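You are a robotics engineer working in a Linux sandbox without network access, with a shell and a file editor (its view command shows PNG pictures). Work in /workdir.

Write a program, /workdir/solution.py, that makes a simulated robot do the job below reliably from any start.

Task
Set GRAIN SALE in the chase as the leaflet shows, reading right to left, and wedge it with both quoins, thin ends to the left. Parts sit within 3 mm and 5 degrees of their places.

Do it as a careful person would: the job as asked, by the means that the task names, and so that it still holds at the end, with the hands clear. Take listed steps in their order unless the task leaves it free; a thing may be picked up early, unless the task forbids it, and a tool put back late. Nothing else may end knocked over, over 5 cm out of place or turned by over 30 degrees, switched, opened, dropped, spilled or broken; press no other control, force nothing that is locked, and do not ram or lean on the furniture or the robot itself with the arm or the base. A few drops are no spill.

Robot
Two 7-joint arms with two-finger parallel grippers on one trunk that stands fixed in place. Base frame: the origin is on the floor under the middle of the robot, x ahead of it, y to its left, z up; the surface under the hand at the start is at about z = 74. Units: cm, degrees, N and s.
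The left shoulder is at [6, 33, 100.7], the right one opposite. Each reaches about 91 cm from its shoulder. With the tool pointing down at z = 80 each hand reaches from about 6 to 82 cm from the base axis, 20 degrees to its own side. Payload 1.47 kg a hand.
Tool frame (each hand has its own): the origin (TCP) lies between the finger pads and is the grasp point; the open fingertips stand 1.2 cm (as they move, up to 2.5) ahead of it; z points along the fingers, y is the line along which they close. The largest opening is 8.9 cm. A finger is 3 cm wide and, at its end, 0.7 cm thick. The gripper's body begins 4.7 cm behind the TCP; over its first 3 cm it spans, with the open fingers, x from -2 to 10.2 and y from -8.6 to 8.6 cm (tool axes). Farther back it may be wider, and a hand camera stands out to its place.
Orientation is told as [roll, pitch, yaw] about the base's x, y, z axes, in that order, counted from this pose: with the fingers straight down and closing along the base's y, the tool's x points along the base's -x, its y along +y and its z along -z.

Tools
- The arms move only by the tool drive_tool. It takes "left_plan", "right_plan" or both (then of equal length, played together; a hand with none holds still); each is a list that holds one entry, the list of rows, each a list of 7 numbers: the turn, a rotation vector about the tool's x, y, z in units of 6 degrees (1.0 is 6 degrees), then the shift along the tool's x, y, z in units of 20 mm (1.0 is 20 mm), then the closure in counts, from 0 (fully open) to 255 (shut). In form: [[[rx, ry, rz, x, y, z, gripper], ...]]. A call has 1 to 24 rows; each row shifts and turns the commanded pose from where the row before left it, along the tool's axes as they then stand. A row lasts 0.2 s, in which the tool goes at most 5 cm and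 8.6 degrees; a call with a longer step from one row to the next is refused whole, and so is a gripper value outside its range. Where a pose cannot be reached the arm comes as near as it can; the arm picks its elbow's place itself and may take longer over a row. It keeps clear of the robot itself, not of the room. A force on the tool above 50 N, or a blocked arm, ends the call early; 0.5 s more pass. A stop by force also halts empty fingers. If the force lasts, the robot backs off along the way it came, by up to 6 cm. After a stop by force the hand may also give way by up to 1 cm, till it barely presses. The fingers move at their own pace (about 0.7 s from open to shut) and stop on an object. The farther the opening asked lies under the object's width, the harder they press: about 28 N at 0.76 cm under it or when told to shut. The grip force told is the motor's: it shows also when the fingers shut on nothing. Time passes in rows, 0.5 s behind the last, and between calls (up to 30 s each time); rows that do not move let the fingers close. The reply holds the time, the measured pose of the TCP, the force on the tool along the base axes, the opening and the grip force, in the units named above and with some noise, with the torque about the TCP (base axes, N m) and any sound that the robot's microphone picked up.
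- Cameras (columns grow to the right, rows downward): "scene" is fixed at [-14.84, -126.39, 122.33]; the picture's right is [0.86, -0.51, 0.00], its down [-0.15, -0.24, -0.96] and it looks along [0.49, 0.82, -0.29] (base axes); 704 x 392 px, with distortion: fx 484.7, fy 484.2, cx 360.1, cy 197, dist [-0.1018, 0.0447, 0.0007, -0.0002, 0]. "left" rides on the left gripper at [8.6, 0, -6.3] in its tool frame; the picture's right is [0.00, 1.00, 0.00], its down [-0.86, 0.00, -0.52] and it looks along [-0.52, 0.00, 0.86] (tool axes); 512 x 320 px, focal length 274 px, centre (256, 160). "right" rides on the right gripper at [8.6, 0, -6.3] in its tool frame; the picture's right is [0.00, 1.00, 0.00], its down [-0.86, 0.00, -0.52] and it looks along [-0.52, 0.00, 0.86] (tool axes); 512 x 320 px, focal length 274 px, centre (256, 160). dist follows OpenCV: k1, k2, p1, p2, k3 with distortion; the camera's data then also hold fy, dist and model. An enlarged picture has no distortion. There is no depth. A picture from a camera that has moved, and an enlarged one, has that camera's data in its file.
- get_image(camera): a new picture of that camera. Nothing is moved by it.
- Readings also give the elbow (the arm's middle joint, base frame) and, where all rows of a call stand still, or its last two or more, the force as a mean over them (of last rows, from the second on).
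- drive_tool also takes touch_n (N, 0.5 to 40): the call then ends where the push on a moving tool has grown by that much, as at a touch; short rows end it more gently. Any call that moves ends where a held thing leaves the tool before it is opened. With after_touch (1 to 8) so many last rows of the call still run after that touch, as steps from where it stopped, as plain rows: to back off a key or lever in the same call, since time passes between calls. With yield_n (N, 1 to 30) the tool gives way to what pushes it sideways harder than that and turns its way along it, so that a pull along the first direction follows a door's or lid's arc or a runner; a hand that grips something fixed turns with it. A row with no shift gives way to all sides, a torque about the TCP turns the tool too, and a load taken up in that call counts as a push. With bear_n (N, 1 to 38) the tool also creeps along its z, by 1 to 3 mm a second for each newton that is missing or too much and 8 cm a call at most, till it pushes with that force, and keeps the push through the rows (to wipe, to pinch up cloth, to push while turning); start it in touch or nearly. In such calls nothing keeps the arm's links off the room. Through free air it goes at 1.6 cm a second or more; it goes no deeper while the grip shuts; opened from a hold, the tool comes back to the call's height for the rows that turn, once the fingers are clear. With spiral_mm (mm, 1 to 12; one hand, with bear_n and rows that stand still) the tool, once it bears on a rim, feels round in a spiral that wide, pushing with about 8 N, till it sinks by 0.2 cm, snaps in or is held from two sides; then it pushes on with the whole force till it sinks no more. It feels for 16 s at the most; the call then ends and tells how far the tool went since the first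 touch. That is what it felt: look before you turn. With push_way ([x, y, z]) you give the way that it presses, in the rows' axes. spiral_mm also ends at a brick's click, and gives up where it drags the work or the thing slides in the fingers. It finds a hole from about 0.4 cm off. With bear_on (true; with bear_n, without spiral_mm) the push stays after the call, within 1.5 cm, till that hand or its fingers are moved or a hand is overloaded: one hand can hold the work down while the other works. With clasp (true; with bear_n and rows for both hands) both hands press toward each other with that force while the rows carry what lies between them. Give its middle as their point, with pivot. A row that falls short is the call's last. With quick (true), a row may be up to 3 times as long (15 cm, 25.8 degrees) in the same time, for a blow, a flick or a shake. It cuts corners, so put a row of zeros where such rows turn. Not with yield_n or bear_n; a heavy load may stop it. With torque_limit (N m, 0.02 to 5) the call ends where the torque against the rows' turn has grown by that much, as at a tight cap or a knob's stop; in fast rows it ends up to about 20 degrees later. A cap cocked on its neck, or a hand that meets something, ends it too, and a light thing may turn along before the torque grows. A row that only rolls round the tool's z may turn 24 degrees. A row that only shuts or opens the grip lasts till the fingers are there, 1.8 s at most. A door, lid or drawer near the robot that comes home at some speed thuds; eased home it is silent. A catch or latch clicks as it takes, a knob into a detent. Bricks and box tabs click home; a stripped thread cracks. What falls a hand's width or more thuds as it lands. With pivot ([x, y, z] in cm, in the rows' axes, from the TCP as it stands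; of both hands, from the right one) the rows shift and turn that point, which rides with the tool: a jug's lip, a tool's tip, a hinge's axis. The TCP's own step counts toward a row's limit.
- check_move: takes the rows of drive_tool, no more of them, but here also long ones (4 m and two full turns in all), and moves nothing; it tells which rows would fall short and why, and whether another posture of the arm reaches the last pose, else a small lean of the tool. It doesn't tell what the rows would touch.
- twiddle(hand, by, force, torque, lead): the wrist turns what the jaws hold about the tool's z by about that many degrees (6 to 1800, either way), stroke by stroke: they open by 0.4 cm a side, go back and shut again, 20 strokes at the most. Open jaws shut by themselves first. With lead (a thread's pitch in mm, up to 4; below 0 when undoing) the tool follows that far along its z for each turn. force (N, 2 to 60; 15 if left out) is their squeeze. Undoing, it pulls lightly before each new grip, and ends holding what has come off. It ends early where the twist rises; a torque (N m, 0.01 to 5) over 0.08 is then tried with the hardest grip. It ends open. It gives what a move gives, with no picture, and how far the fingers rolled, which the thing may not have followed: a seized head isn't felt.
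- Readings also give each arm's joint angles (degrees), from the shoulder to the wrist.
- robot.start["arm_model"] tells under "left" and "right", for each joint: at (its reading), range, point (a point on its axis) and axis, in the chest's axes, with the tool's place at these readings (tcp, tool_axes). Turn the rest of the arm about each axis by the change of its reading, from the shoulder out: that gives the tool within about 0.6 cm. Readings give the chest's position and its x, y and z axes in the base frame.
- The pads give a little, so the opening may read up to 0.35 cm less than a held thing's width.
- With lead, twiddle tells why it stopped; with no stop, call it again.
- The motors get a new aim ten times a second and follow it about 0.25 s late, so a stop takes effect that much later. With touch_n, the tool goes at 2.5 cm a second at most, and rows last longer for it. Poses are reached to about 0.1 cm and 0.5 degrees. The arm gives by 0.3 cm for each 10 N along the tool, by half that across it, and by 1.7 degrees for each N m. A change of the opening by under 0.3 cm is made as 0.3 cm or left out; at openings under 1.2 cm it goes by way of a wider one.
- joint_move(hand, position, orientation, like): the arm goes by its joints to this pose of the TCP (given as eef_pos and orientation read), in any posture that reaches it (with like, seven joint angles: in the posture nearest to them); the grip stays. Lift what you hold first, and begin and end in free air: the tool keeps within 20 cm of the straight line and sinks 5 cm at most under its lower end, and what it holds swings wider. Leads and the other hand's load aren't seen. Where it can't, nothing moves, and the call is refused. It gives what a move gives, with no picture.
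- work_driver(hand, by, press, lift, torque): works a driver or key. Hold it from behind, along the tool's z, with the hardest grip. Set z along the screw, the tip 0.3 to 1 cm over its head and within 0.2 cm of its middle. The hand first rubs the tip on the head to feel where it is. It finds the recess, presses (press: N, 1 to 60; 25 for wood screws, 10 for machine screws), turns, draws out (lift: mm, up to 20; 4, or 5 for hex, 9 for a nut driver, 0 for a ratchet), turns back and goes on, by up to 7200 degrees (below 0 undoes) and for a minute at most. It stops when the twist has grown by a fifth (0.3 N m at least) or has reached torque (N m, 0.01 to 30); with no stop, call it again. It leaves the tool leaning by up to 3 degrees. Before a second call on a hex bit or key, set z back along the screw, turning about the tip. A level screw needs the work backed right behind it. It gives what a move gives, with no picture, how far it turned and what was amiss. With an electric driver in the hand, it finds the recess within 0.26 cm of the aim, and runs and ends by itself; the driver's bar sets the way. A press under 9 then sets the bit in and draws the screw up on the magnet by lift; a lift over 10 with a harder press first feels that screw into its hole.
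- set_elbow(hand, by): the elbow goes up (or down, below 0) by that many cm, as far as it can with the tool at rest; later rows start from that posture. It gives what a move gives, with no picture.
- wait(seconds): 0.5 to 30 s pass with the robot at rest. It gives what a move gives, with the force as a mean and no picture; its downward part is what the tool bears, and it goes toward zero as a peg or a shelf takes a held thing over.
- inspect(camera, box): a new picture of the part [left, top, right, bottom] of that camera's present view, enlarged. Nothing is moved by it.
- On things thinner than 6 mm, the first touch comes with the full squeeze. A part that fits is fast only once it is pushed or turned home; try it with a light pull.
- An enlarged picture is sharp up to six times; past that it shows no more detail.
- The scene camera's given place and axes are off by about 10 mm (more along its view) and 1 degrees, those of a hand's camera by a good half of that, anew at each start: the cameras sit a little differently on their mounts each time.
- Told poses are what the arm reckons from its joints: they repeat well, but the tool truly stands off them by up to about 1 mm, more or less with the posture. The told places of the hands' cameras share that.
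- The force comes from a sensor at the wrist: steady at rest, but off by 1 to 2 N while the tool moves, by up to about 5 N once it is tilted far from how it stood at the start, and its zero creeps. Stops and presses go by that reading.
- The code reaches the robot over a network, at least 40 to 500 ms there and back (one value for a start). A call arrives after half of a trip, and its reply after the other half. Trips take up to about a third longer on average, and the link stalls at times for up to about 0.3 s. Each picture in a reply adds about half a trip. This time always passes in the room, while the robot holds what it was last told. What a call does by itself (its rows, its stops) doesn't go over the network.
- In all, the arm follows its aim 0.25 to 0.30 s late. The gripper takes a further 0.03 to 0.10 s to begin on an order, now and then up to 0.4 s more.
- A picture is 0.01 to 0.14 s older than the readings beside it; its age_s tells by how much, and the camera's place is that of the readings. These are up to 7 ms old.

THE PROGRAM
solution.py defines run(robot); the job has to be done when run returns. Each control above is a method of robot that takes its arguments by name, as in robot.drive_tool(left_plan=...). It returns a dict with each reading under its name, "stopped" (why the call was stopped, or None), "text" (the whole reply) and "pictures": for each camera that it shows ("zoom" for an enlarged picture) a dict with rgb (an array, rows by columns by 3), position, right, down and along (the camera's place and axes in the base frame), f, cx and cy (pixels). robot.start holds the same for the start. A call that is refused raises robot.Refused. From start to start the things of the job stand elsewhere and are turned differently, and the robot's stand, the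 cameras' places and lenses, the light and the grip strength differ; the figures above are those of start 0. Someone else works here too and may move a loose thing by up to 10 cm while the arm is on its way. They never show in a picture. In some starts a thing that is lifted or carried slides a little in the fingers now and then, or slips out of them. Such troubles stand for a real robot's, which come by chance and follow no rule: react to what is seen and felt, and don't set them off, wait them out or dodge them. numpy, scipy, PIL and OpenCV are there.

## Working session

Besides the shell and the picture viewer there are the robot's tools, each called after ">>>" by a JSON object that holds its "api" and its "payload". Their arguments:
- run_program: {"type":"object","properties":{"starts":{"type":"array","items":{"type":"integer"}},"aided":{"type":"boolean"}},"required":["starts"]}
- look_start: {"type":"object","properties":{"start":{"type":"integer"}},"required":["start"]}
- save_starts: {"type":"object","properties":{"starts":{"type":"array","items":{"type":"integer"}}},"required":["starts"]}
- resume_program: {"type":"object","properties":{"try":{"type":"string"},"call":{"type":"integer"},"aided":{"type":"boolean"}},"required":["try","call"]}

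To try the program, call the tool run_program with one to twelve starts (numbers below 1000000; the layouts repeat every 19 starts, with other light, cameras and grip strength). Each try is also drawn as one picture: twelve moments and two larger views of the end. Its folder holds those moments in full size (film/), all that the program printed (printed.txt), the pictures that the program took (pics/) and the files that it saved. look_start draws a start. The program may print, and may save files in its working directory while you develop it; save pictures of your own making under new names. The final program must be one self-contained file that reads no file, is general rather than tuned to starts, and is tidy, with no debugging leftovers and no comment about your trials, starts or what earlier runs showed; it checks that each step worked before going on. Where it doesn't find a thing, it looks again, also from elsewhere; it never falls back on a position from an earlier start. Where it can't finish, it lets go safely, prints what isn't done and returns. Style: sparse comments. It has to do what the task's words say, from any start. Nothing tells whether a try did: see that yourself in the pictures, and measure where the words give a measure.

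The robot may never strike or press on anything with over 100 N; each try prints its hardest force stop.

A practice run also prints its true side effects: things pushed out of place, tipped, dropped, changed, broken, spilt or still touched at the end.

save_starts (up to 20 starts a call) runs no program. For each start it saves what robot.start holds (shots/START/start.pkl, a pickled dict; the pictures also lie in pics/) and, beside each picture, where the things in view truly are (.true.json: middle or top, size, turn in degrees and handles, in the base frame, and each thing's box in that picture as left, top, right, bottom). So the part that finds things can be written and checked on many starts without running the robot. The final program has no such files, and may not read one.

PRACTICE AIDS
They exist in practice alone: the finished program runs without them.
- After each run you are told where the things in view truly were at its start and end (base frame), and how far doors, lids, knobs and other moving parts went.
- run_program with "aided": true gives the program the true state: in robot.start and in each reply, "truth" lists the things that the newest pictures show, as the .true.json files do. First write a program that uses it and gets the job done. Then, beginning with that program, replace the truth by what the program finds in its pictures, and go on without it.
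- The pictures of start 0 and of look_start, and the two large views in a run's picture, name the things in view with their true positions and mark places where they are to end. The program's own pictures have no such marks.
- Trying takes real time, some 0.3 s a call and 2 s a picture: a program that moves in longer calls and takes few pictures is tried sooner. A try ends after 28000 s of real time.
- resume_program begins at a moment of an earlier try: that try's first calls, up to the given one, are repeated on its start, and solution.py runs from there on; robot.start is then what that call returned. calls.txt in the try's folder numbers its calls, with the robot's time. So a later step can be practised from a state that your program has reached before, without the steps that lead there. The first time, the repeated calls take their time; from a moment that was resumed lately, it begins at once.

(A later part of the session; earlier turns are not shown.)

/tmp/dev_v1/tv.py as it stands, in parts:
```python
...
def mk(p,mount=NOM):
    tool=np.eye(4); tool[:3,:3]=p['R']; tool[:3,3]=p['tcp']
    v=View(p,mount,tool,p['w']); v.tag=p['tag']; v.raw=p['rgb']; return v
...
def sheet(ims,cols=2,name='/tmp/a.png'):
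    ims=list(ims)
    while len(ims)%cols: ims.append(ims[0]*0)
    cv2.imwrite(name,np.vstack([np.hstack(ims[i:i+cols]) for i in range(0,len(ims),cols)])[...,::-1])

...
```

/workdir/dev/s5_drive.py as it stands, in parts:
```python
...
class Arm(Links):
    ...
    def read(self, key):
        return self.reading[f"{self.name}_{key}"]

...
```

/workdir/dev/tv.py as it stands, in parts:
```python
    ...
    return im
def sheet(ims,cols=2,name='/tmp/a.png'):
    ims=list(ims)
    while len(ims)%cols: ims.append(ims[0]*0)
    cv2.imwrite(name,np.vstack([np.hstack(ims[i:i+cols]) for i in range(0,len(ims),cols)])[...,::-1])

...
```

>>> {"api": "run_program", "payload": {"starts": [0,2,5,8,14,17]}}

```text
start 0: the program ran to its end; ended at 189 s after 113 calls; force stops 0; side effects: none; picture: runs/010_start0/film.png
truly, at the start (base frame, cm): steel chase middle [48.9, -8.6, 75.0], turned -87.0 degrees; long furniture stick middle [57.0, -31.5, 74.8], turned -77.0 degrees; short furniture stick middle [61.2, 12.7, 74.8], turned -175.0 degrees; brass rule middle [44.3, -38.2, 75.2], turned 169.0 degrees; wooden g letter middle [43.0, 9.5, 75.2], turned -87.0 degrees; wooden r letter middle [36.2, 20.2, 75.2], turned 102.0 degrees; wooden a letter middle [64.9, 25.2, 75.2], turned -138.0 degrees; wooden i letter middle [48.7, 25.6, 75.2], turned 112.0 degrees; wooden n letter middle [52.2, 7.1, 75.2], turned -90.0 degrees; blank quad middle [39.9, -46.9, 74.8], turned 21.0 degrees; wooden s letter middle [33.3, -9.7, 75.2], turned -131.0 degrees; wooden a letter middle [59.9, 33.6, 75.2], turned 155.0 degrees; wooden l letter middle [31.3, 4.8, 75.2], turned 1.0 degrees; wooden e letter middle [40.4, 32.2, 75.2], turned -155.0 degrees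; blank quad middle [72.5, -34.1, 74.8], turned -95.0 degrees; tapered foot stick middle [42.2, -25.1, 74.8], turned -167.0 degrees
truly, at the end (base frame, cm): steel chase middle [48.9, -8.6, 75.0], turned -87.0 degrees; long furniture stick middle [56.2, -8.2, 75.5], turned -87.0 degrees; short furniture stick middle [61.2, 12.7, 74.8], turned -175.0 degrees; brass rule middle [44.3, -38.2, 75.2], turned 169.0 degrees; wooden g letter middle [43.0, 9.5, 75.2], turned -87.0 degrees; wooden r letter middle [36.2, 20.2, 75.2], turned 102.0 degrees; wooden a letter middle [64.9, 25.2, 75.2], turned -138.0 degrees; wooden i letter middle [48.7, 25.6, 75.2], turned 112.0 degrees; wooden n letter middle [52.2, 7.1, 75.2], turned -90.0 degrees; blank quad middle [39.9, -46.9, 74.8], turned 21.0 degrees; wooden s letter middle [33.3, -9.7, 75.2], turned -131.0 degrees; wooden a letter middle [59.9, 33.6, 75.2], turned 155.0 degrees; wooden l letter middle [31.3, 4.8, 75.2], turned 1.0 degrees; wooden e letter middle [40.4, 32.2, 75.2], turned -155.0 degrees; blank quad middle [72.5, -34.1, 74.8], turned -95.0 degrees; tapered foot stick middle [42.2, -25.1, 74.8], turned -167.0 degrees
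1 placed 5 retries

start 2: the program ran to its end; ended at 540 s after 269 calls; force stops 0; side effects: none; picture: runs/010_start2/film.png
truly, at the start (base frame, cm): steel chase middle [45.2, 10.9, 75.0], turned -44.0 degrees; long furniture stick middle [65.0, -17.5, 74.8], turned -84.0 degrees; short furniture stick middle [62.9, 53.0, 74.8], turned -14.0 degrees; brass rule middle [60.6, -15.7, 75.2], turned 94.0 degrees; wooden g letter middle [66.9, 33.3, 75.2], turned -91.0 degrees; wooden r letter middle [46.6, 48.0, 75.2], turned -28.0 degrees; wooden a letter middle [50.5, 39.0, 75.2], turned -83.0 degrees; wooden i letter middle [64.1, 18.6, 75.2], turned 32.0 degrees; wooden n letter middle [74.7, 39.5, 75.2], turned 96.0 degrees; blank quad middle [43.4, -20.7, 74.8], turned -134.0 degrees; wooden s letter middle [42.0, 38.8, 75.2], turned 136.0 degrees; wooden a letter middle [52.7, 31.4, 75.2], turned -20.0 degrees; wooden l letter middle [34.3, 35.5, 75.2], turned -140.0 degrees; wooden e letter middle [64.1, 11.1, 75.2], turned -104.0 degrees; blank quad middle [56.4, -37.8, 74.8], turned 146.0 degrees; tapered foot stick middle [51.9, -13.9, 74.8], turned 71.0 degrees
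truly, at the end (base frame, cm): steel chase middle [45.2, 10.9, 75.0], turned -44.0 degrees; long furniture stick middle [50.3, 16.1, 75.5], turned -44.0 degrees; short furniture stick middle [40.3, 17.2, 75.5], turned -44.0 degrees; brass rule middle [57.2, -9.4, 74.4], turned 109.0 degrees; wooden g letter middle [52.9, 8.9, 75.9], turned -44.0 degrees; wooden r letter middle [50.5, 11.2, 75.9], turned -44.0 degrees; wooden a letter middle [50.5, 39.0, 75.2], turned -83.0 degrees; wooden i letter middle [46.2, 15.4, 75.9], turned 136.0 degrees; wooden n letter middle [44.2, 17.3, 75.9], turned -44.0 degrees; blank quad middle [43.4, -20.7, 74.8], turned -134.0 degrees; wooden a letter middle [48.0, 13.6, 75.9], turned -44.0 degrees; wooden l letter middle [34.3, 35.5, 75.2], turned -140.0 degrees; wooden e letter middle [64.1, 11.1, 75.2], turned -104.0 degrees; blank quad middle [56.4, -37.8, 74.8], turned 146.0 degrees; tapered foot stick middle [51.5, -13.9, 74.8], turned 74.0 degrees; red quoin middle [77.9, -22.3, 75.0], turned 179.0 degrees
7 placed 1 retries

start 5: the program ran to its end; ended at 431 s after 260 calls; force stops 0; side effects: none; picture: runs/010_start5/film.png
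truly, at the start (base frame, cm): steel chase middle [58.7, 3.0, 75.0], turned -90.0 degrees; long furniture stick middle [56.0, -17.4, 74.8], turned -118.0 degrees; short furniture stick middle [76.2, 40.2, 74.8], turned -118.0 degrees; brass rule middle [65.9, -18.2, 75.2], turned -107.0 degrees; wooden g letter middle [53.3, 18.4, 75.2], turned -38.0 degrees; wooden r letter middle [65.2, 23.7, 75.2], turned 32.0 degrees; wooden a letter middle [41.7, 13.4, 75.2], turned 85.0 degrees; wooden i letter middle [54.3, 26.5, 75.2], turned -76.0 degrees; wooden n letter middle [46.1, 23.8, 75.2], turned 0.0 degrees; blank quad middle [39.7, -23.0, 74.8], turned 79.0 degrees; wooden s letter middle [42.8, -6.4, 75.2], turned 138.0 degrees; wooden a letter middle [70.4, 32.4, 75.2], turned 165.0 degrees; wooden l letter middle [49.7, 33.8, 75.2], turned 30.0 degrees; wooden e letter middle [62.1, 35.7, 75.2], turned -48.0 degrees; blank quad middle [67.9, -36.8, 74.8], turned 42.0 degrees; tapered foot stick middle [46.4, -21.1, 74.8], turned 89.0 degrees
truly, at the end (base frame, cm): steel chase middle [58.7, 3.0, 75.0], turned -90.0 degrees; long furniture stick middle [57.4, -19.5, 76.0], turned -45.0 degrees; short furniture stick middle [76.2, 40.2, 74.8], turned -118.0 degrees; brass rule middle [65.9, -18.2, 75.2], turned -107.0 degrees; wooden g letter middle [53.3, 18.4, 75.2], turned -38.0 degrees; wooden r letter middle [65.2, 23.7, 75.2], turned 32.0 degrees; wooden a letter middle [41.7, 13.4, 75.2], turned 85.0 degrees; wooden i letter middle [54.3, 26.5, 75.2], turned -76.0 degrees; wooden n letter middle [46.1, 23.8, 75.2], turned 0.0 degrees; blank quad middle [39.7, -23.0, 74.8], turned 79.0 degrees; wooden s letter middle [42.8, -6.4, 75.2], turned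 138.0 degrees; wooden a letter middle [70.4, 32.4, 75.2], turned 165.0 degrees; wooden l letter middle [49.7, 33.8, 75.2], turned 30.0 degrees; wooden e letter middle [62.1, 35.7, 75.2], turned -48.0 degrees; blank quad middle [67.9, -36.8, 74.8], turned 42.0 degrees; tapered foot stick middle [46.4, -21.1, 74.8], turned 89.0 degrees
0 placed 5 retries

start 8: the program ran to its end; ended at 1075 s after 684 calls; force stops 0; side effects: none; picture: runs/010_start8/film.png
truly, at the start (base frame, cm): steel chase middle [48.1, -8.3, 75.0], turned -89.0 degrees; long furniture stick middle [47.5, -53.4, 74.8], turned -151.0 degrees; short furniture stick middle [32.8, 30.7, 74.8], turned 27.0 degrees; brass rule middle [57.5, -34.8, 75.2], turned 174.0 degrees; wooden g letter middle [41.7, 19.4, 75.2], turned 82.0 degrees; wooden r letter middle [72.3, 15.9, 75.2], turned 64.0 degrees; wooden a letter middle [41.1, 8.7, 75.2], turned 133.0 degrees; wooden i letter middle [27.9, 13.5, 75.2], turned -153.0 degrees; wooden n letter middle [51.2, 24.0, 75.2], turned -67.0 degrees; blank quad middle [29.8, -19.7, 74.8], turned -78.0 degrees; wooden s letter middle [49.2, 7.4, 75.2], turned -39.0 degrees; wooden a letter middle [51.4, 37.1, 75.2], turned 1.0 degrees; wooden l letter middle [63.4, 14.4, 75.2], turned -119.0 degrees; wooden e letter middle [64.7, 30.7, 75.2], turned 82.0 degrees; blank quad middle [30.5, -4.5, 74.8], turned -128.0 degrees; tapered foot stick middle [37.9, -36.6, 74.8], turned 80.0 degrees
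truly, at the end (base frame, cm): steel chase middle [48.1, -8.3, 75.0], turned -89.0 degrees; long furniture stick middle [55.5, -8.1, 75.5], turned -89.0 degrees; short furniture stick middle [49.1, -0.3, 75.5], turned -89.0 degrees; brass rule middle [49.2, -9.1, 75.9], turned -89.0 degrees; wooden g letter middle [52.2, -15.0, 75.9], turned -89.0 degrees; wooden r letter middle [52.2, -11.7, 75.9], turned -89.0 degrees; wooden a letter middle [46.4, -10.3, 75.9], turned -89.0 degrees; wooden i letter middle [52.1, -5.7, 75.9], turned -89.0 degrees; wooden n letter middle [52.0, -3.0, 75.9], turned -89.0 degrees; blank quad middle [46.5, -16.0, 75.5], turned -89.0 degrees; wooden s letter middle [46.4, -13.6, 75.9], turned -89.0 degrees; wooden a letter middle [52.1, -8.3, 75.9], turned -89.0 degrees; wooden l letter middle [46.3, -7.1, 75.9], turned -89.0 degrees; wooden e letter middle [46.3, -4.4, 75.9], turned -89.0 degrees; blank quad middle [46.2, -2.1, 75.5], turned -89.0 degrees; tapered foot stick middle [42.6, -8.3, 75.5], turned -89.0 degrees
17 placed 2 retries

start 14: the program ran to its end; ended at 1017 s after 534 calls; force stops 0; side effects: none; picture: runs/010_start14/film.png
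truly, at the start (base frame, cm): steel chase middle [48.8, 2.0, 75.0], turned -90.0 degrees; long furniture stick middle [61.1, -16.3, 74.8], turned 91.0 degrees; short furniture stick middle [48.9, 40.0, 74.8], turned 25.0 degrees; brass rule middle [53.6, -19.3, 75.2], turned -120.0 degrees; wooden g letter middle [54.3, 20.6, 75.2], turned 159.0 degrees; wooden r letter middle [33.3, 40.0, 75.2], turned 53.0 degrees; wooden a letter middle [33.5, -7.4, 75.2], turned 176.0 degrees; wooden i letter middle [30.7, 9.6, 75.2], turned 126.0 degrees; wooden n letter middle [41.5, 45.3, 75.2], turned -12.0 degrees; blank quad middle [35.9, 3.3, 74.8], turned 0.0 degrees; wooden s letter middle [60.2, 44.7, 75.2], turned 86.0 degrees; wooden a letter middle [35.5, 33.6, 75.2], turned 96.0 degrees; wooden l letter middle [30.9, 20.3, 75.2], turned -29.0 degrees; wooden e letter middle [49.6, 28.4, 75.2], turned 122.0 degrees; blank quad middle [30.6, 0.5, 74.8], turned 85.0 degrees; tapered foot stick middle [37.7, -24.7, 74.8], turned -44.0 degrees
truly, at the end (base frame, cm): steel chase middle [48.8, 2.0, 75.0], turned -90.0 degrees; long furniture stick middle [56.1, 2.0, 75.5], turned 90.0 degrees; short furniture stick middle [49.9, 9.9, 75.5], turned -90.0 degrees; brass rule middle [49.9, 1.2, 75.9], turned -90.0 degrees; wooden g letter middle [52.8, -4.9, 75.9], turned -90.0 degrees; wooden r letter middle [52.8, -1.6, 75.9], turned -90.0 degrees; wooden a letter middle [52.8, 1.8, 75.9], turned -90.0 degrees; wooden i letter middle [52.8, 4.4, 75.9], turned 90.0 degrees; wooden n letter middle [52.8, 7.1, 75.9], turned -90.0 degrees; blank quad middle [47.0, 8.2, 75.5], turned 90.0 degrees; wooden s letter middle [47.0, -3.3, 75.9], turned -90.0 degrees;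 wooden a letter middle [47.0, 0.0, 75.9], turned -90.0 degrees; wooden l letter middle [47.0, 3.1, 75.9], turned -90.0 degrees; wooden e letter middle [47.0, 5.9, 75.9], turned -90.0 degrees; blank quad middle [47.0, -5.7, 75.5], turned 90.0 degrees; tapered foot stick middle [43.3, 2.1, 75.5], turned -90.0 degrees
17 placed 2 retries

start 17: the program ran to its end; ended at 1189 s after 792 calls; force stops 0; side effects: none; picture: runs/010_start17/film.png
truly, at the start (base frame, cm): steel chase middle [52.7, 1.0, 75.0], turned -10.0 degrees; long furniture stick middle [81.7, -27.4, 74.8], turned 59.0 degrees; short furniture stick middle [83.4, 37.9, 74.8], turned -128.0 degrees; brass rule middle [51.0, -23.5, 75.2], turned -5.0 degrees; wooden g letter middle [70.1, 31.6, 75.2], turned 171.0 degrees; wooden r letter middle [65.9, 44.0, 75.2], turned -170.0 degrees; wooden a letter middle [53.5, 33.9, 75.2], turned 71.0 degrees; wooden i letter middle [46.2, 33.7, 75.2], turned 6.0 degrees; wooden n letter middle [69.7, -4.8, 75.2], turned 75.0 degrees; blank quad middle [73.1, -16.8, 74.8], turned -87.0 degrees; wooden s letter middle [77.7, 56.3, 75.2], turned 82.0 degrees; wooden a letter middle [49.7, 25.9, 75.2], turned 18.0 degrees; wooden l letter middle [67.1, 24.1, 75.2], turned -121.0 degrees; wooden e letter middle [55.8, 43.6, 75.2], turned 18.0 degrees; blank quad middle [64.8, -43.1, 74.8], turned 106.0 degrees; tapered foot stick middle [48.8, -37.0, 74.8], turned 104.0 degrees
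truly, at the end (base frame, cm): steel chase middle [52.7, 1.0, 75.0], turned -10.0 degrees; long furniture stick middle [54.0, 8.2, 75.5], turned -10.0 degrees; short furniture stick middle [45.1, 3.5, 75.5], turned 170.0 degrees; brass rule middle [53.7, 1.9, 75.9], turned -11.0 degrees; wooden g letter middle [60.2, 3.6, 75.9], turned -10.0 degrees; wooden r letter middle [56.9, 4.3, 75.9], turned -10.0 degrees; wooden a letter middle [54.3, -1.2, 75.9], turned -11.0 degrees; wooden i letter middle [51.0, 5.3, 75.9], turned -10.0 degrees; wooden n letter middle [48.4, 5.8, 75.9], turned -10.0 degrees; blank quad middle [60.1, -2.2, 75.5], turned -10.0 degrees; wooden s letter middle [57.6, -1.8, 75.9], turned -10.0 degrees; wooden a letter middle [53.6, 4.9, 75.9], turned -10.0 degrees; wooden l letter middle [51.2, -0.6, 75.9], turned -11.0 degrees; wooden e letter middle [48.6, -0.1, 75.9], turned -11.0 degrees; blank quad middle [46.3, 0.3, 75.5], turned 169.0 degrees; tapered foot stick middle [51.7, -4.4, 75.5], turned -11.0 degrees
15 placed 5 retries
```

```bash
cd /workdir; for s in 0 2 5 8 14 17; do echo "== $s"; grep -E "RETRY|EARLY|wedge|wall|missing|Error|seen .*quoin|seen foot" runs/010_start$s/notes.txt | cut -c1-170; done
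```

```text
== 0
 152.1 p22 RETRY short stick it is out of reach
 161.4 p24 RETRY short stick it is out of reach
 170.2 p26 RETRY short stick it is out of reach
 179.1 p28 RETRY short stick it is out of reach
 187.9 p30 RETRY short stick it is out of reach
== 2
 310.8 p34 EARLY 5.00 0.28 [ 0.  0. -1.] [-0.2 -0.3  0.6]
 482.7 p46 wall -0.02
 539.7 p49 RETRY rule it slipped out of the fingers
TypeError: unsupported operand type(s) for +: 'NoneType' and 'float'
== 5
 129.7 p21 RETRY long stick it did not meet its neighbour
 154.7 p23 spot missing
 219.4 p36 RETRY long stick it is not to be seen
 287.6 p50 RETRY long stick it is not to be seen
 358.8 p64 RETRY long stick it is not to be seen
 430.6 p78 RETRY long stick it is not to be seen
== 8
 228.4 p40 RETRY N the fingers did not get hold of it
 361.1 p54 EARLY 4 0.99 [1.   0.02 0.  ] [-0.6 -0.2 -0.2]
 432.5 p60 EARLY 4 1.95 [1.   0.02 0.  ] [-0.2  0.3  0.1]
 470.3 p64 wall -0.00
 575.4 p72 EARLY 4 1.85 [1.   0.02 0.  ] [0.1 0.  0. ]
 817.9 p94 wall -0.02
 877.0 p98 RETRY foot stick its right end caught on the wall
 891.6 p99 seen foot stick 0.55 None
 938.6 p103 seen foot stick 0.90 [-0.07 -0.05  0.  ][0. 0. 0.]
 984.1 p110 wall -0.01
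1003.6 p110 wedge red quoin 3 True -1.60
1007.5 p110 wedge red quoin 5 True -1.78
1010.8 p110 wedge red quoin 7 False -2.20
1019.4 p111 seen red quoin 0.58 [ 2.15 -0.01  0.  ][ 0.   0.  -0.5]
1042.0 p115 wall 0.00
1060.4 p115 wedge green quoin 3 True -1.61
1064.0 p115 wedge green quoin 5 True -1.75
1067.3 p115 wedge green quoin 7 False -2.20
1071.7 p116 seen green quoin 0.55 [2.04 0.01 0.  ][ 0.   0.  -0.2]
== 14
 433.1 p46 wall 0.32
 824.0 p75 wall 0.18
 843.9 p75 EARLY 4 1.71 [ 1. -0.  0.] [0.  0.6 2.1]
 909.9 p80 seen foot stick 0.95 [-0.02 -0.05  0.  ][0. 0. 0.]
 931.8 p83 RETRY red quoin it slipped out of the fingers
 933.1 p83 RETRY red quoin the arm fell short
 944.4 p85 seen red quoin 0.58 [-2.29 -0.38  0.  ][ 0.   0.  -0.1]
 947.8 p86 seen red quoin 0.68 [-2.31 -0.37  0.  ][0.  0.  0.1]
 975.2 p90 wall 0.07
 995.2 p90 wedge green quoin 3 True -1.54
 999.3 p90 wedge green quoin 5 True -1.65
1003.7 p90 wedge green quoin 7 True -1.76
1013.9 p91 seen green quoin 0.58 [2.29 0.01 0.  ][ 0.   0.  -0.3]
== 17
 453.3 p52 wall -0.04
 834.5 p94 wall -0.00
 908.2 p99 seen foot stick 0.89 [-0.02 -0.04  0.  ][ 0.  0. -0.]
 927.5 p103 wall 0.01
 949.2 p103 wedge red quoin 3 True -1.87
 952.5 p103 wedge red quoin 5 False -2.20
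 954.8 p103 wedge red quoin 7 False -2.20
 963.4 p104 seen red quoin 0.55 None
 963.4 p104 RETRY red quoin it does not stand where it was put
 970.9 p106 seen red quoin 0.55 None
1016.2 p118 RETRY red quoin it is not to be seen
1026.9 p120 seen red quoin 0.55 None
1074.6 p132 RETRY red quoin it is not to be seen
1087.4 p134 seen red quoin 0.55 None
1132.5 p146 RETRY red quoin it is not to be seen
1143.9 p148 seen red quoin 0.55 None
1188.5 p160 RETRY red quoin it is not to be seen
```

```bash
cd /workdir; echo 5; sed -n '3,16p' runs/010_start5/notes.txt | cut -c1-200; echo 8; grep -B4 -A8 "RETRY N" runs/010_start8/notes.txt | cut -c1-150; grep -B7 -A12 "RETRY foot" runs/010_start8/notes.txt | cut -c1-150;  echo 14; grep -B6 -A10 "RETRY red quoin it slip" runs/010_start14/notes.txt | cut -c1-150; echo 2; grep -B6 "RETRY rule" runs/010_start2/notes.txt | cut -c1-150; for s in 2 8 14 17; do grep -E " touch | push " runs/010_start$s/notes.txt | awk '{printf "%s%s ", substr($3,1,1), $5}'; echo; done
```

```text
5
  94.8 p18 take_stock L:0.94@50,34 A:0.94@70,32 S:0.93@43,-6 E:0.93@62,36 A:0.92@42,13 G:0.90@53,18 R:0.90@65,24 N:0.89@46,24 I:0.88@54,26 foot stick:0.98@46,-21 short stick:0.97@76,40 long stick:0.96
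  94.8 p18 plan long stick [ 55.99 -17.44] left [180.   0.   0.] None
 105.4 p19 spot long stick [-0.05 -0.04  0.  ][0.  0.  0.2] 0.95
 112.1 p19 close_on 1.70 1.71
 120.0 p21 chase [-0.   -0.02  0.  ][0.  0.  0.2] 0.83 159
 129.7 p21 touch False 0.80
 129.7 p21 RETRY long stick it did not meet its neighbour
 148.3 p22 chase [-0.    0.03  0.  ][ 0.   0.  -0.2] 0.93 215
 148.3 p22 seen long stick 0.55 None
 148.3 p22 plan long stick [ 53. -15.] left [180.   0.   0.] None
 154.7 p23 spot long stick [-0.82 -0.06  0.  ][ 0.   0.  -0.7] 0.61
 154.7 p23 spot missing
 159.1 p24 take_stock S:0.95@43,-6 foot stick:0.97@46,-21 green quoin:0.94@46,-35 quad:0.88@40,-23 L:0.60@50,34 A:0.60@70,32 E:0.60@62,36 A:0.60@42,13 G:0.60@53,18 R:0.60@65,24 N:0.60@46,24 I:0.60@54,
 188.6 p30 take_stock A:0.94@70,32 L:0.94@50,34 S:0.93@43,-6 E:0.93@62,36 A:0.92@42,13 G:0.90@53,18 R:0.89@65,24 I:0.88@54,26 N:0.87@46,24 foot stick:0.98@46,-21 short stick:0.96@76,40 green quoin:0.9
8
 215.8 p38 seen short stick 0.91 [-0.01  0.06  0.  ][ 0.   0.  -0.4]
 215.8 p38 plan N [51.13 24.02] left [0. 0. 0.] None
 223.1 p40 spot N [ 0.05 -0.01  0.  ][0.  0.  0.3] 0.74 0.71
 228.4 p40 FAILED in close_on the fingers did not get hold of it
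 228.4 p40 RETRY N the fingers did not get hold of it
 235.3 p41 take_stock N:0.97@55,18 G:0.96@42,19 S:0.96@49,7 A:0.95@41,9 R:0.93@72,16 E:0.89@65,31 I:0.87@28,13 I:0.87@28,13 A:0.60@51,37 L:0.60@63,14 
 243.1 p42 chase [-0.    0.05  0.  ][0. 0. 0.] 0.73 192
 243.1 p42 seen N 0.55 None
 243.1 p42 plan N [55.44 18.4 ] left [180.   0.   0.] None
 246.9 p44 spot N [0.01 0.03 0.  ][0. 0. 0.] 0.79 0.76
 252.4 p44 close_on 5.00 5.01
 258.2 p46 chase [-0.02 -0.01  0.  ][ 0.   0.  -0.1] 0.90 156
 265.8 p46 touch True 0.02
 848.1 p95 chase [0.08 0.04 0.  ][0. 0. 0.] 0.66 335
 848.1 p95 seen quad 0.88 [-0.11 -0.06  0.  ][ 0.   0.  -0.4]
 848.1 p95 plan foot stick [ 37.88 -36.56] right [2. 0. 0.] None
 857.0 p96 spot foot stick [ 0.18 -0.    0.  ][0.  0.  0.1] 0.94 0.49
 862.1 p96 close_on 1.85 1.89
 869.7 p98 chase [-0.01  0.06  0.  ][ 0.   0.  -0.3] 0.60 160
 875.5 p98 touch True -0.23
 877.0 p98 RETRY foot stick its right end caught on the wall
 891.6 p99 chase [-0.01 -0.02  0.  ][0.  0.  0.3] 0.66 329
 891.6 p99 seen foot stick 0.55 None
 891.6 p99 plan foot stick [35. -9.] right [182.   0.   0.] None
 899.1 p100 spot foot stick [-0.31  0.08  0.  ][0.  0.  0.1] 0.98 0.56
 904.4 p100 close_on 1.85 1.92
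 910.4 p102 chase [-0.08 -0.    0.  ][ 0.  0. -0.] 0.68 100
 916.4 p102 touch True 0.01
 923.7 p102 skim -0.02
 927.9 p102 push True 0.41
 938.6 p103 chase [0.06 0.02 0.  ][0.  0.  0.1] 0.69 343
 938.6 p103 seen foot stick 0.90 [-0.07 -0.05  0.  ][0. 0. 0.]
 938.6 p103 plan red quoin [ 54.73 -23.08] right [180.  16.   0.] [ 53. -24.]
14
 909.9 p80 chase [0.05 0.08 0.  ][ 0.   0.  -0.1] 0.76 361
 909.9 p80 seen foot stick 0.95 [-0.02 -0.05  0.  ][0. 0. 0.]
 909.9 p80 plan red quoin [ 61.45 -38.57] right [270.   0.   0.] None
 917.9 p82 spot red quoin [-0.01 -0.06  0.  ][ 0.   0.  -0.2] 0.96 0.78
 925.6 p82 close_on 4.00 4.01
 931.8 p83 FAILED in settle it slipped out of the fingers
 931.8 p83 RETRY red quoin it slipped out of the fingers
 933.1 p83 FAILED in settle the arm fell short
 933.1 p83 RETRY red quoin the arm fell short
 939.8 p84 take_stock green quoin:0.94@51,-42 red quoin:0.80@58,-28
 944.4 p85 chase [-0.13 -0.13  0.  ][0.  0.  0.2] 0.74 356
 944.4 p85 seen red quoin 0.58 [-2.29 -0.38  0.  ][ 0.   0.  -0.1]
 947.8 p86 chase [ 0.01 -0.01  0.  ][ 0.  0. -0.] 0.76 318
 947.8 p86 seen red quoin 0.68 [-2.31 -0.37  0.  ][0.  0.  0.1]
 947.8 p86 plan green quoin [ 51.37 -41.68] right [270.   0.   0.] None
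 953.1 p88 spot green quoin [0.03 0.   0.  ][ 0.   0.  -0.5] 0.95 0.77
 960.9 p88 close_on 4.00 4.01
2
 515.9 p47 chase [0.03 0.03 0.  ][0.  0.  0.1] 0.87 189
 515.9 p47 seen G 0.78 [-0.09 -0.01  0.  ][0. 0. 0.]
 515.9 p47 plan rule [ 60.58 -15.79] right [0. 0. 0.] None
 526.9 p48 spot rule [-0.03  0.04  0.  ][ 0.   0.  -0.1] 0.85
 533.8 p48 close_on 0.80 0.79
 539.7 p49 FAILED in settle it slipped out of the fingers
 539.7 p49 RETRY rule it slipped out of the fingers
t0.17 p0.54 t-0.10 p0.53 t0.06 p0.50 t0.13 p0.54 t0.13 p0.51 t0.10 p0.48 t0.13 p0.47 
t-0.07 p0.52 t-0.01 p0.53 t0.02 p0.44 t0.04 p0.46 t0.09 p0.40 t0.19 p0.50 t0.19 p0.55 t-0.08 p0.52 t0.07 p0.35 t0.05 p0.40 t0.05 p0.46 t0.11 p0.44 t0.14 p0.55 t0.19 p0.36 t-0.23 t0.01 p0.41 t0.16 t0.20 
t-0.12 p0.47 t0.07 p0.49 t0.09 p0.51 t-0.06 p0.52 t0.04 p0.46 t0.13 p0.54 t0.19 p0.50 t0.13 p0.53 t0.02 p0.80 p0.46 t0.11 p0.51 t0.12 p0.46 t0.15 p0.51 t0.14 p0.50 t0.21 p0.40 t-0.05 p0.54 t0.11 
t0.00 p0.58 t-0.04 p0.52 t0.09 p0.54 t0.08 p0.53 t-0.02 p0.44 t0.02 p0.38 t0.12 p0.44 t-0.01 p0.51 t0.13 p0.39 t0.02 p0.50 t0.07 p0.50 t0.14 p0.50 t0.16 p0.47 t0.17 p0.42 t0.15 p0.46 t0.10 
```

```bash
cd /workdir; cat > dev/pick.py <<'E'
import pickle,sys,numpy as np,cv2
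# usage: pick.py cols scale RUN:idx,idx ...
cols=int(sys.argv[1]); K=float(sys.argv[2]); ims=[]
for a in sys.argv[3:]:
    r,idx=a.split(':'); L,_=pickle.load(open(f'runs/{r}/log.pkl','rb'))
    for i in map(int,idx.split(',')):
        im=cv2.resize(np.ascontiguousarray(L[i]['rgb']),None,fx=K,fy=K,interpolation=cv2.INTER_CUBIC); cv2.putText(im,f"{r[4:]} {i} {L[i]['tag']}",(4,14),0,.5,(255,0,255),1); ims.append(im)
while len(ims)%cols: ims.append(ims[0]*0)
cv2.imwrite('/tmp/a.png',np.vstack([np.hstack(ims[i:i+cols]) for i in range(0,len(ims),cols)])[...,::-1])
E
python3 dev/pick.py 3 1 010_start5:19,20,23 010_start8:96,97,110 010_start14:44,45,83 010_start14:73,74,90
```

```text
(no output)
```

View /tmp/a.png

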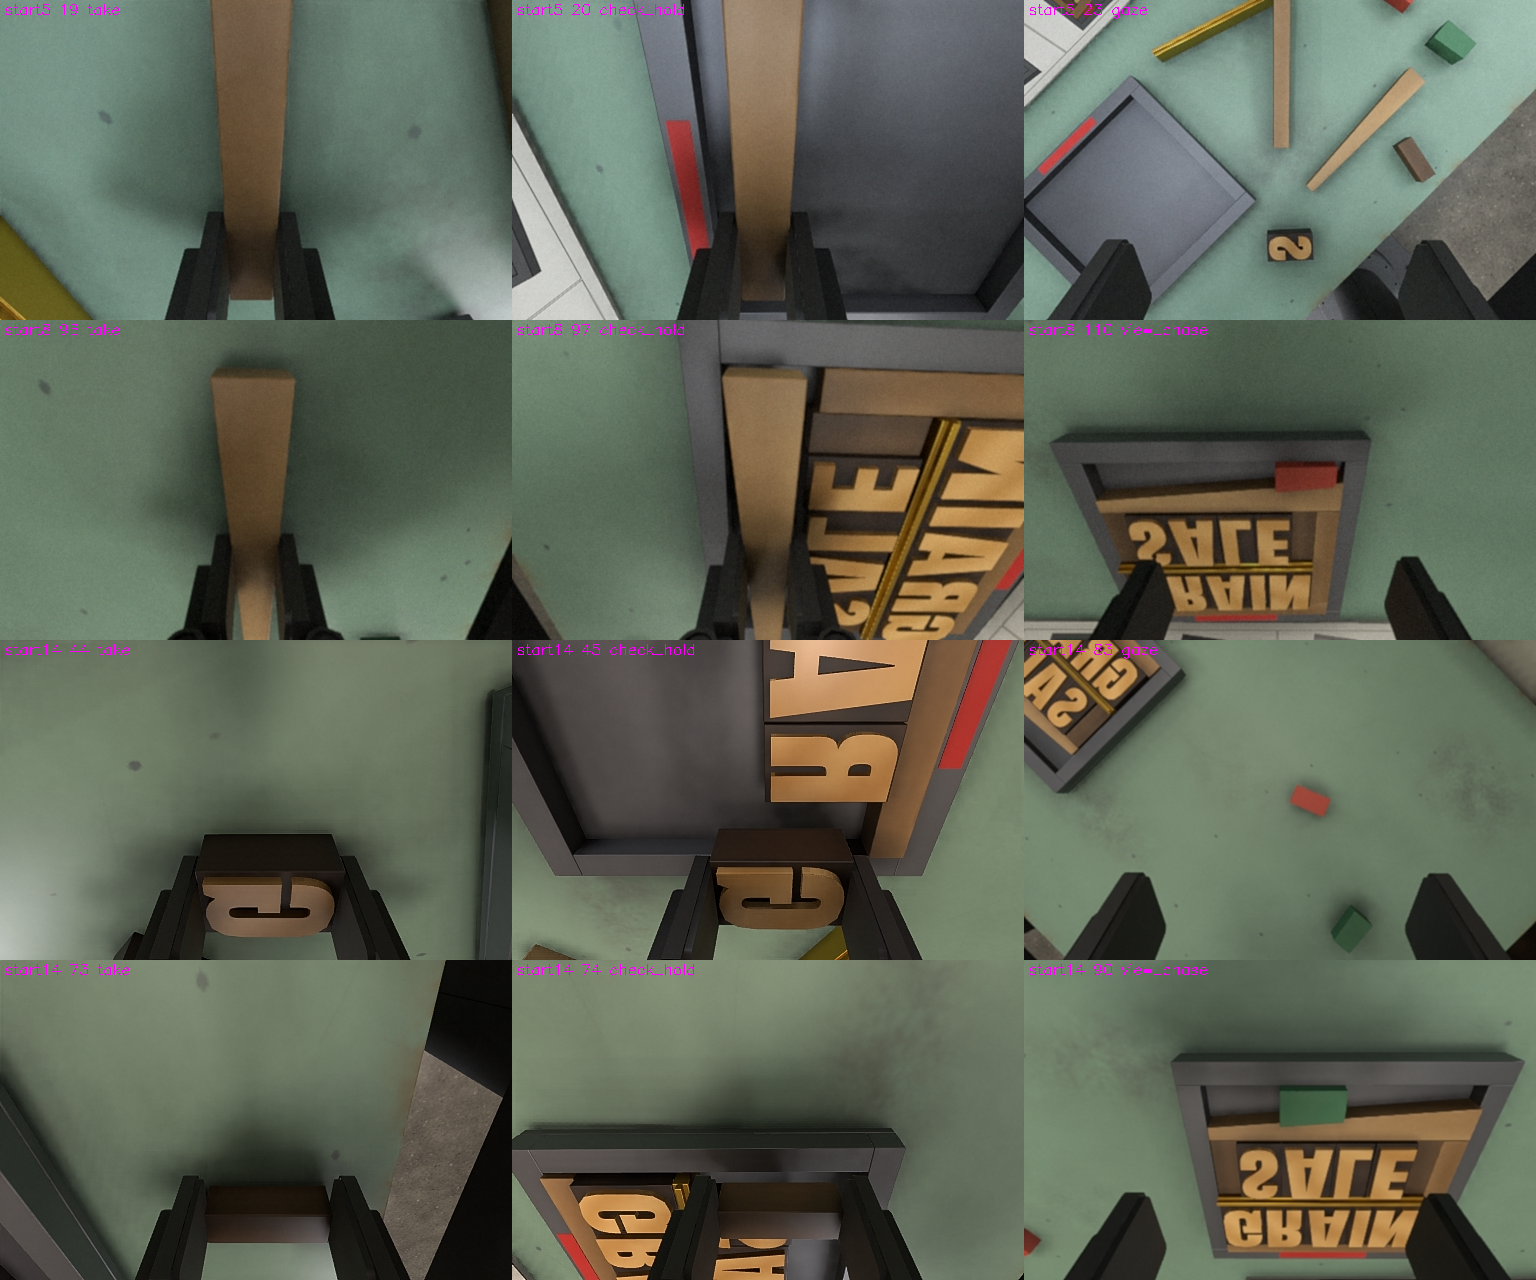

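```bash
cd /workdir; python3 - <<'E'
exec(open('dev/tv.py').read())
ims=[]
for r,idx in (('010_start14',(44,45,73,77)),('010_start8',(42,64,94,110)),('010_start17',(28,52,94,102)),('010_start2',(20,26,40,46))):
    L,_=pickle.load(open(f'runs/{r}/log.pkl','rb'))
    for i in idx[:3]:
        v=mk(L[i],L[i]['mount'])
        rgb=cv2.GaussianBlur(v.rgb,(0,0),1.0)
        log=np.log(v.rgb+4); red,blue=log[...,0]-log[...,1],log[...,2]-log[...,1]
        lit=v.rgb.max(2)>45; table=lit&(red+blue<-.15)&(red<.02)
        if table.sum()>500:
            counts, reds, blues = np.histogram2d(red[table], blue[table], 40, [[-0.6, 0.2]] * 2)
            a,b=np.unravel_index(cv2.blur(counts,(3,3)).argmax(),counts.shape); table&=np.hypot(red-reds[a],blue-blues[b])<.07
        if table.sum()>500: r0,b0,l0=np.median(red[table]),np.median(blue[table]),np.median(log[...,1][table])
        else: r0,b0,l0=-.15,-.19,np.log(150)
        log=np.log(rgb+4); red,blue,light=log[...,0]-log[...,1]-r0,log[...,2]-log[...,1]-b0,log[...,1]-l0
        o=np.zeros(rgb.shape,np.uint8); o[:]=(90,90,200)
        warm=(red-blue>.22)&(red>.14)
        o[warm]=(140,70,0); o[warm&(light>-.75)]=(200,140,0); o[warm&(light>-.45)]=(255,255,0); o[(rgb.max(2)<18)]=0; o[(rgb.max(2)<30)&~warm]=(40,40,40); o[red>.75]=(255,0,0)
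        ims.append(cv2.resize(np.hstack([v.raw,o]),None,fx=.62,fy=.62,interpolation=cv2.INTER_AREA))
sheet(ims,3)
E
```

```text
(no output)
```

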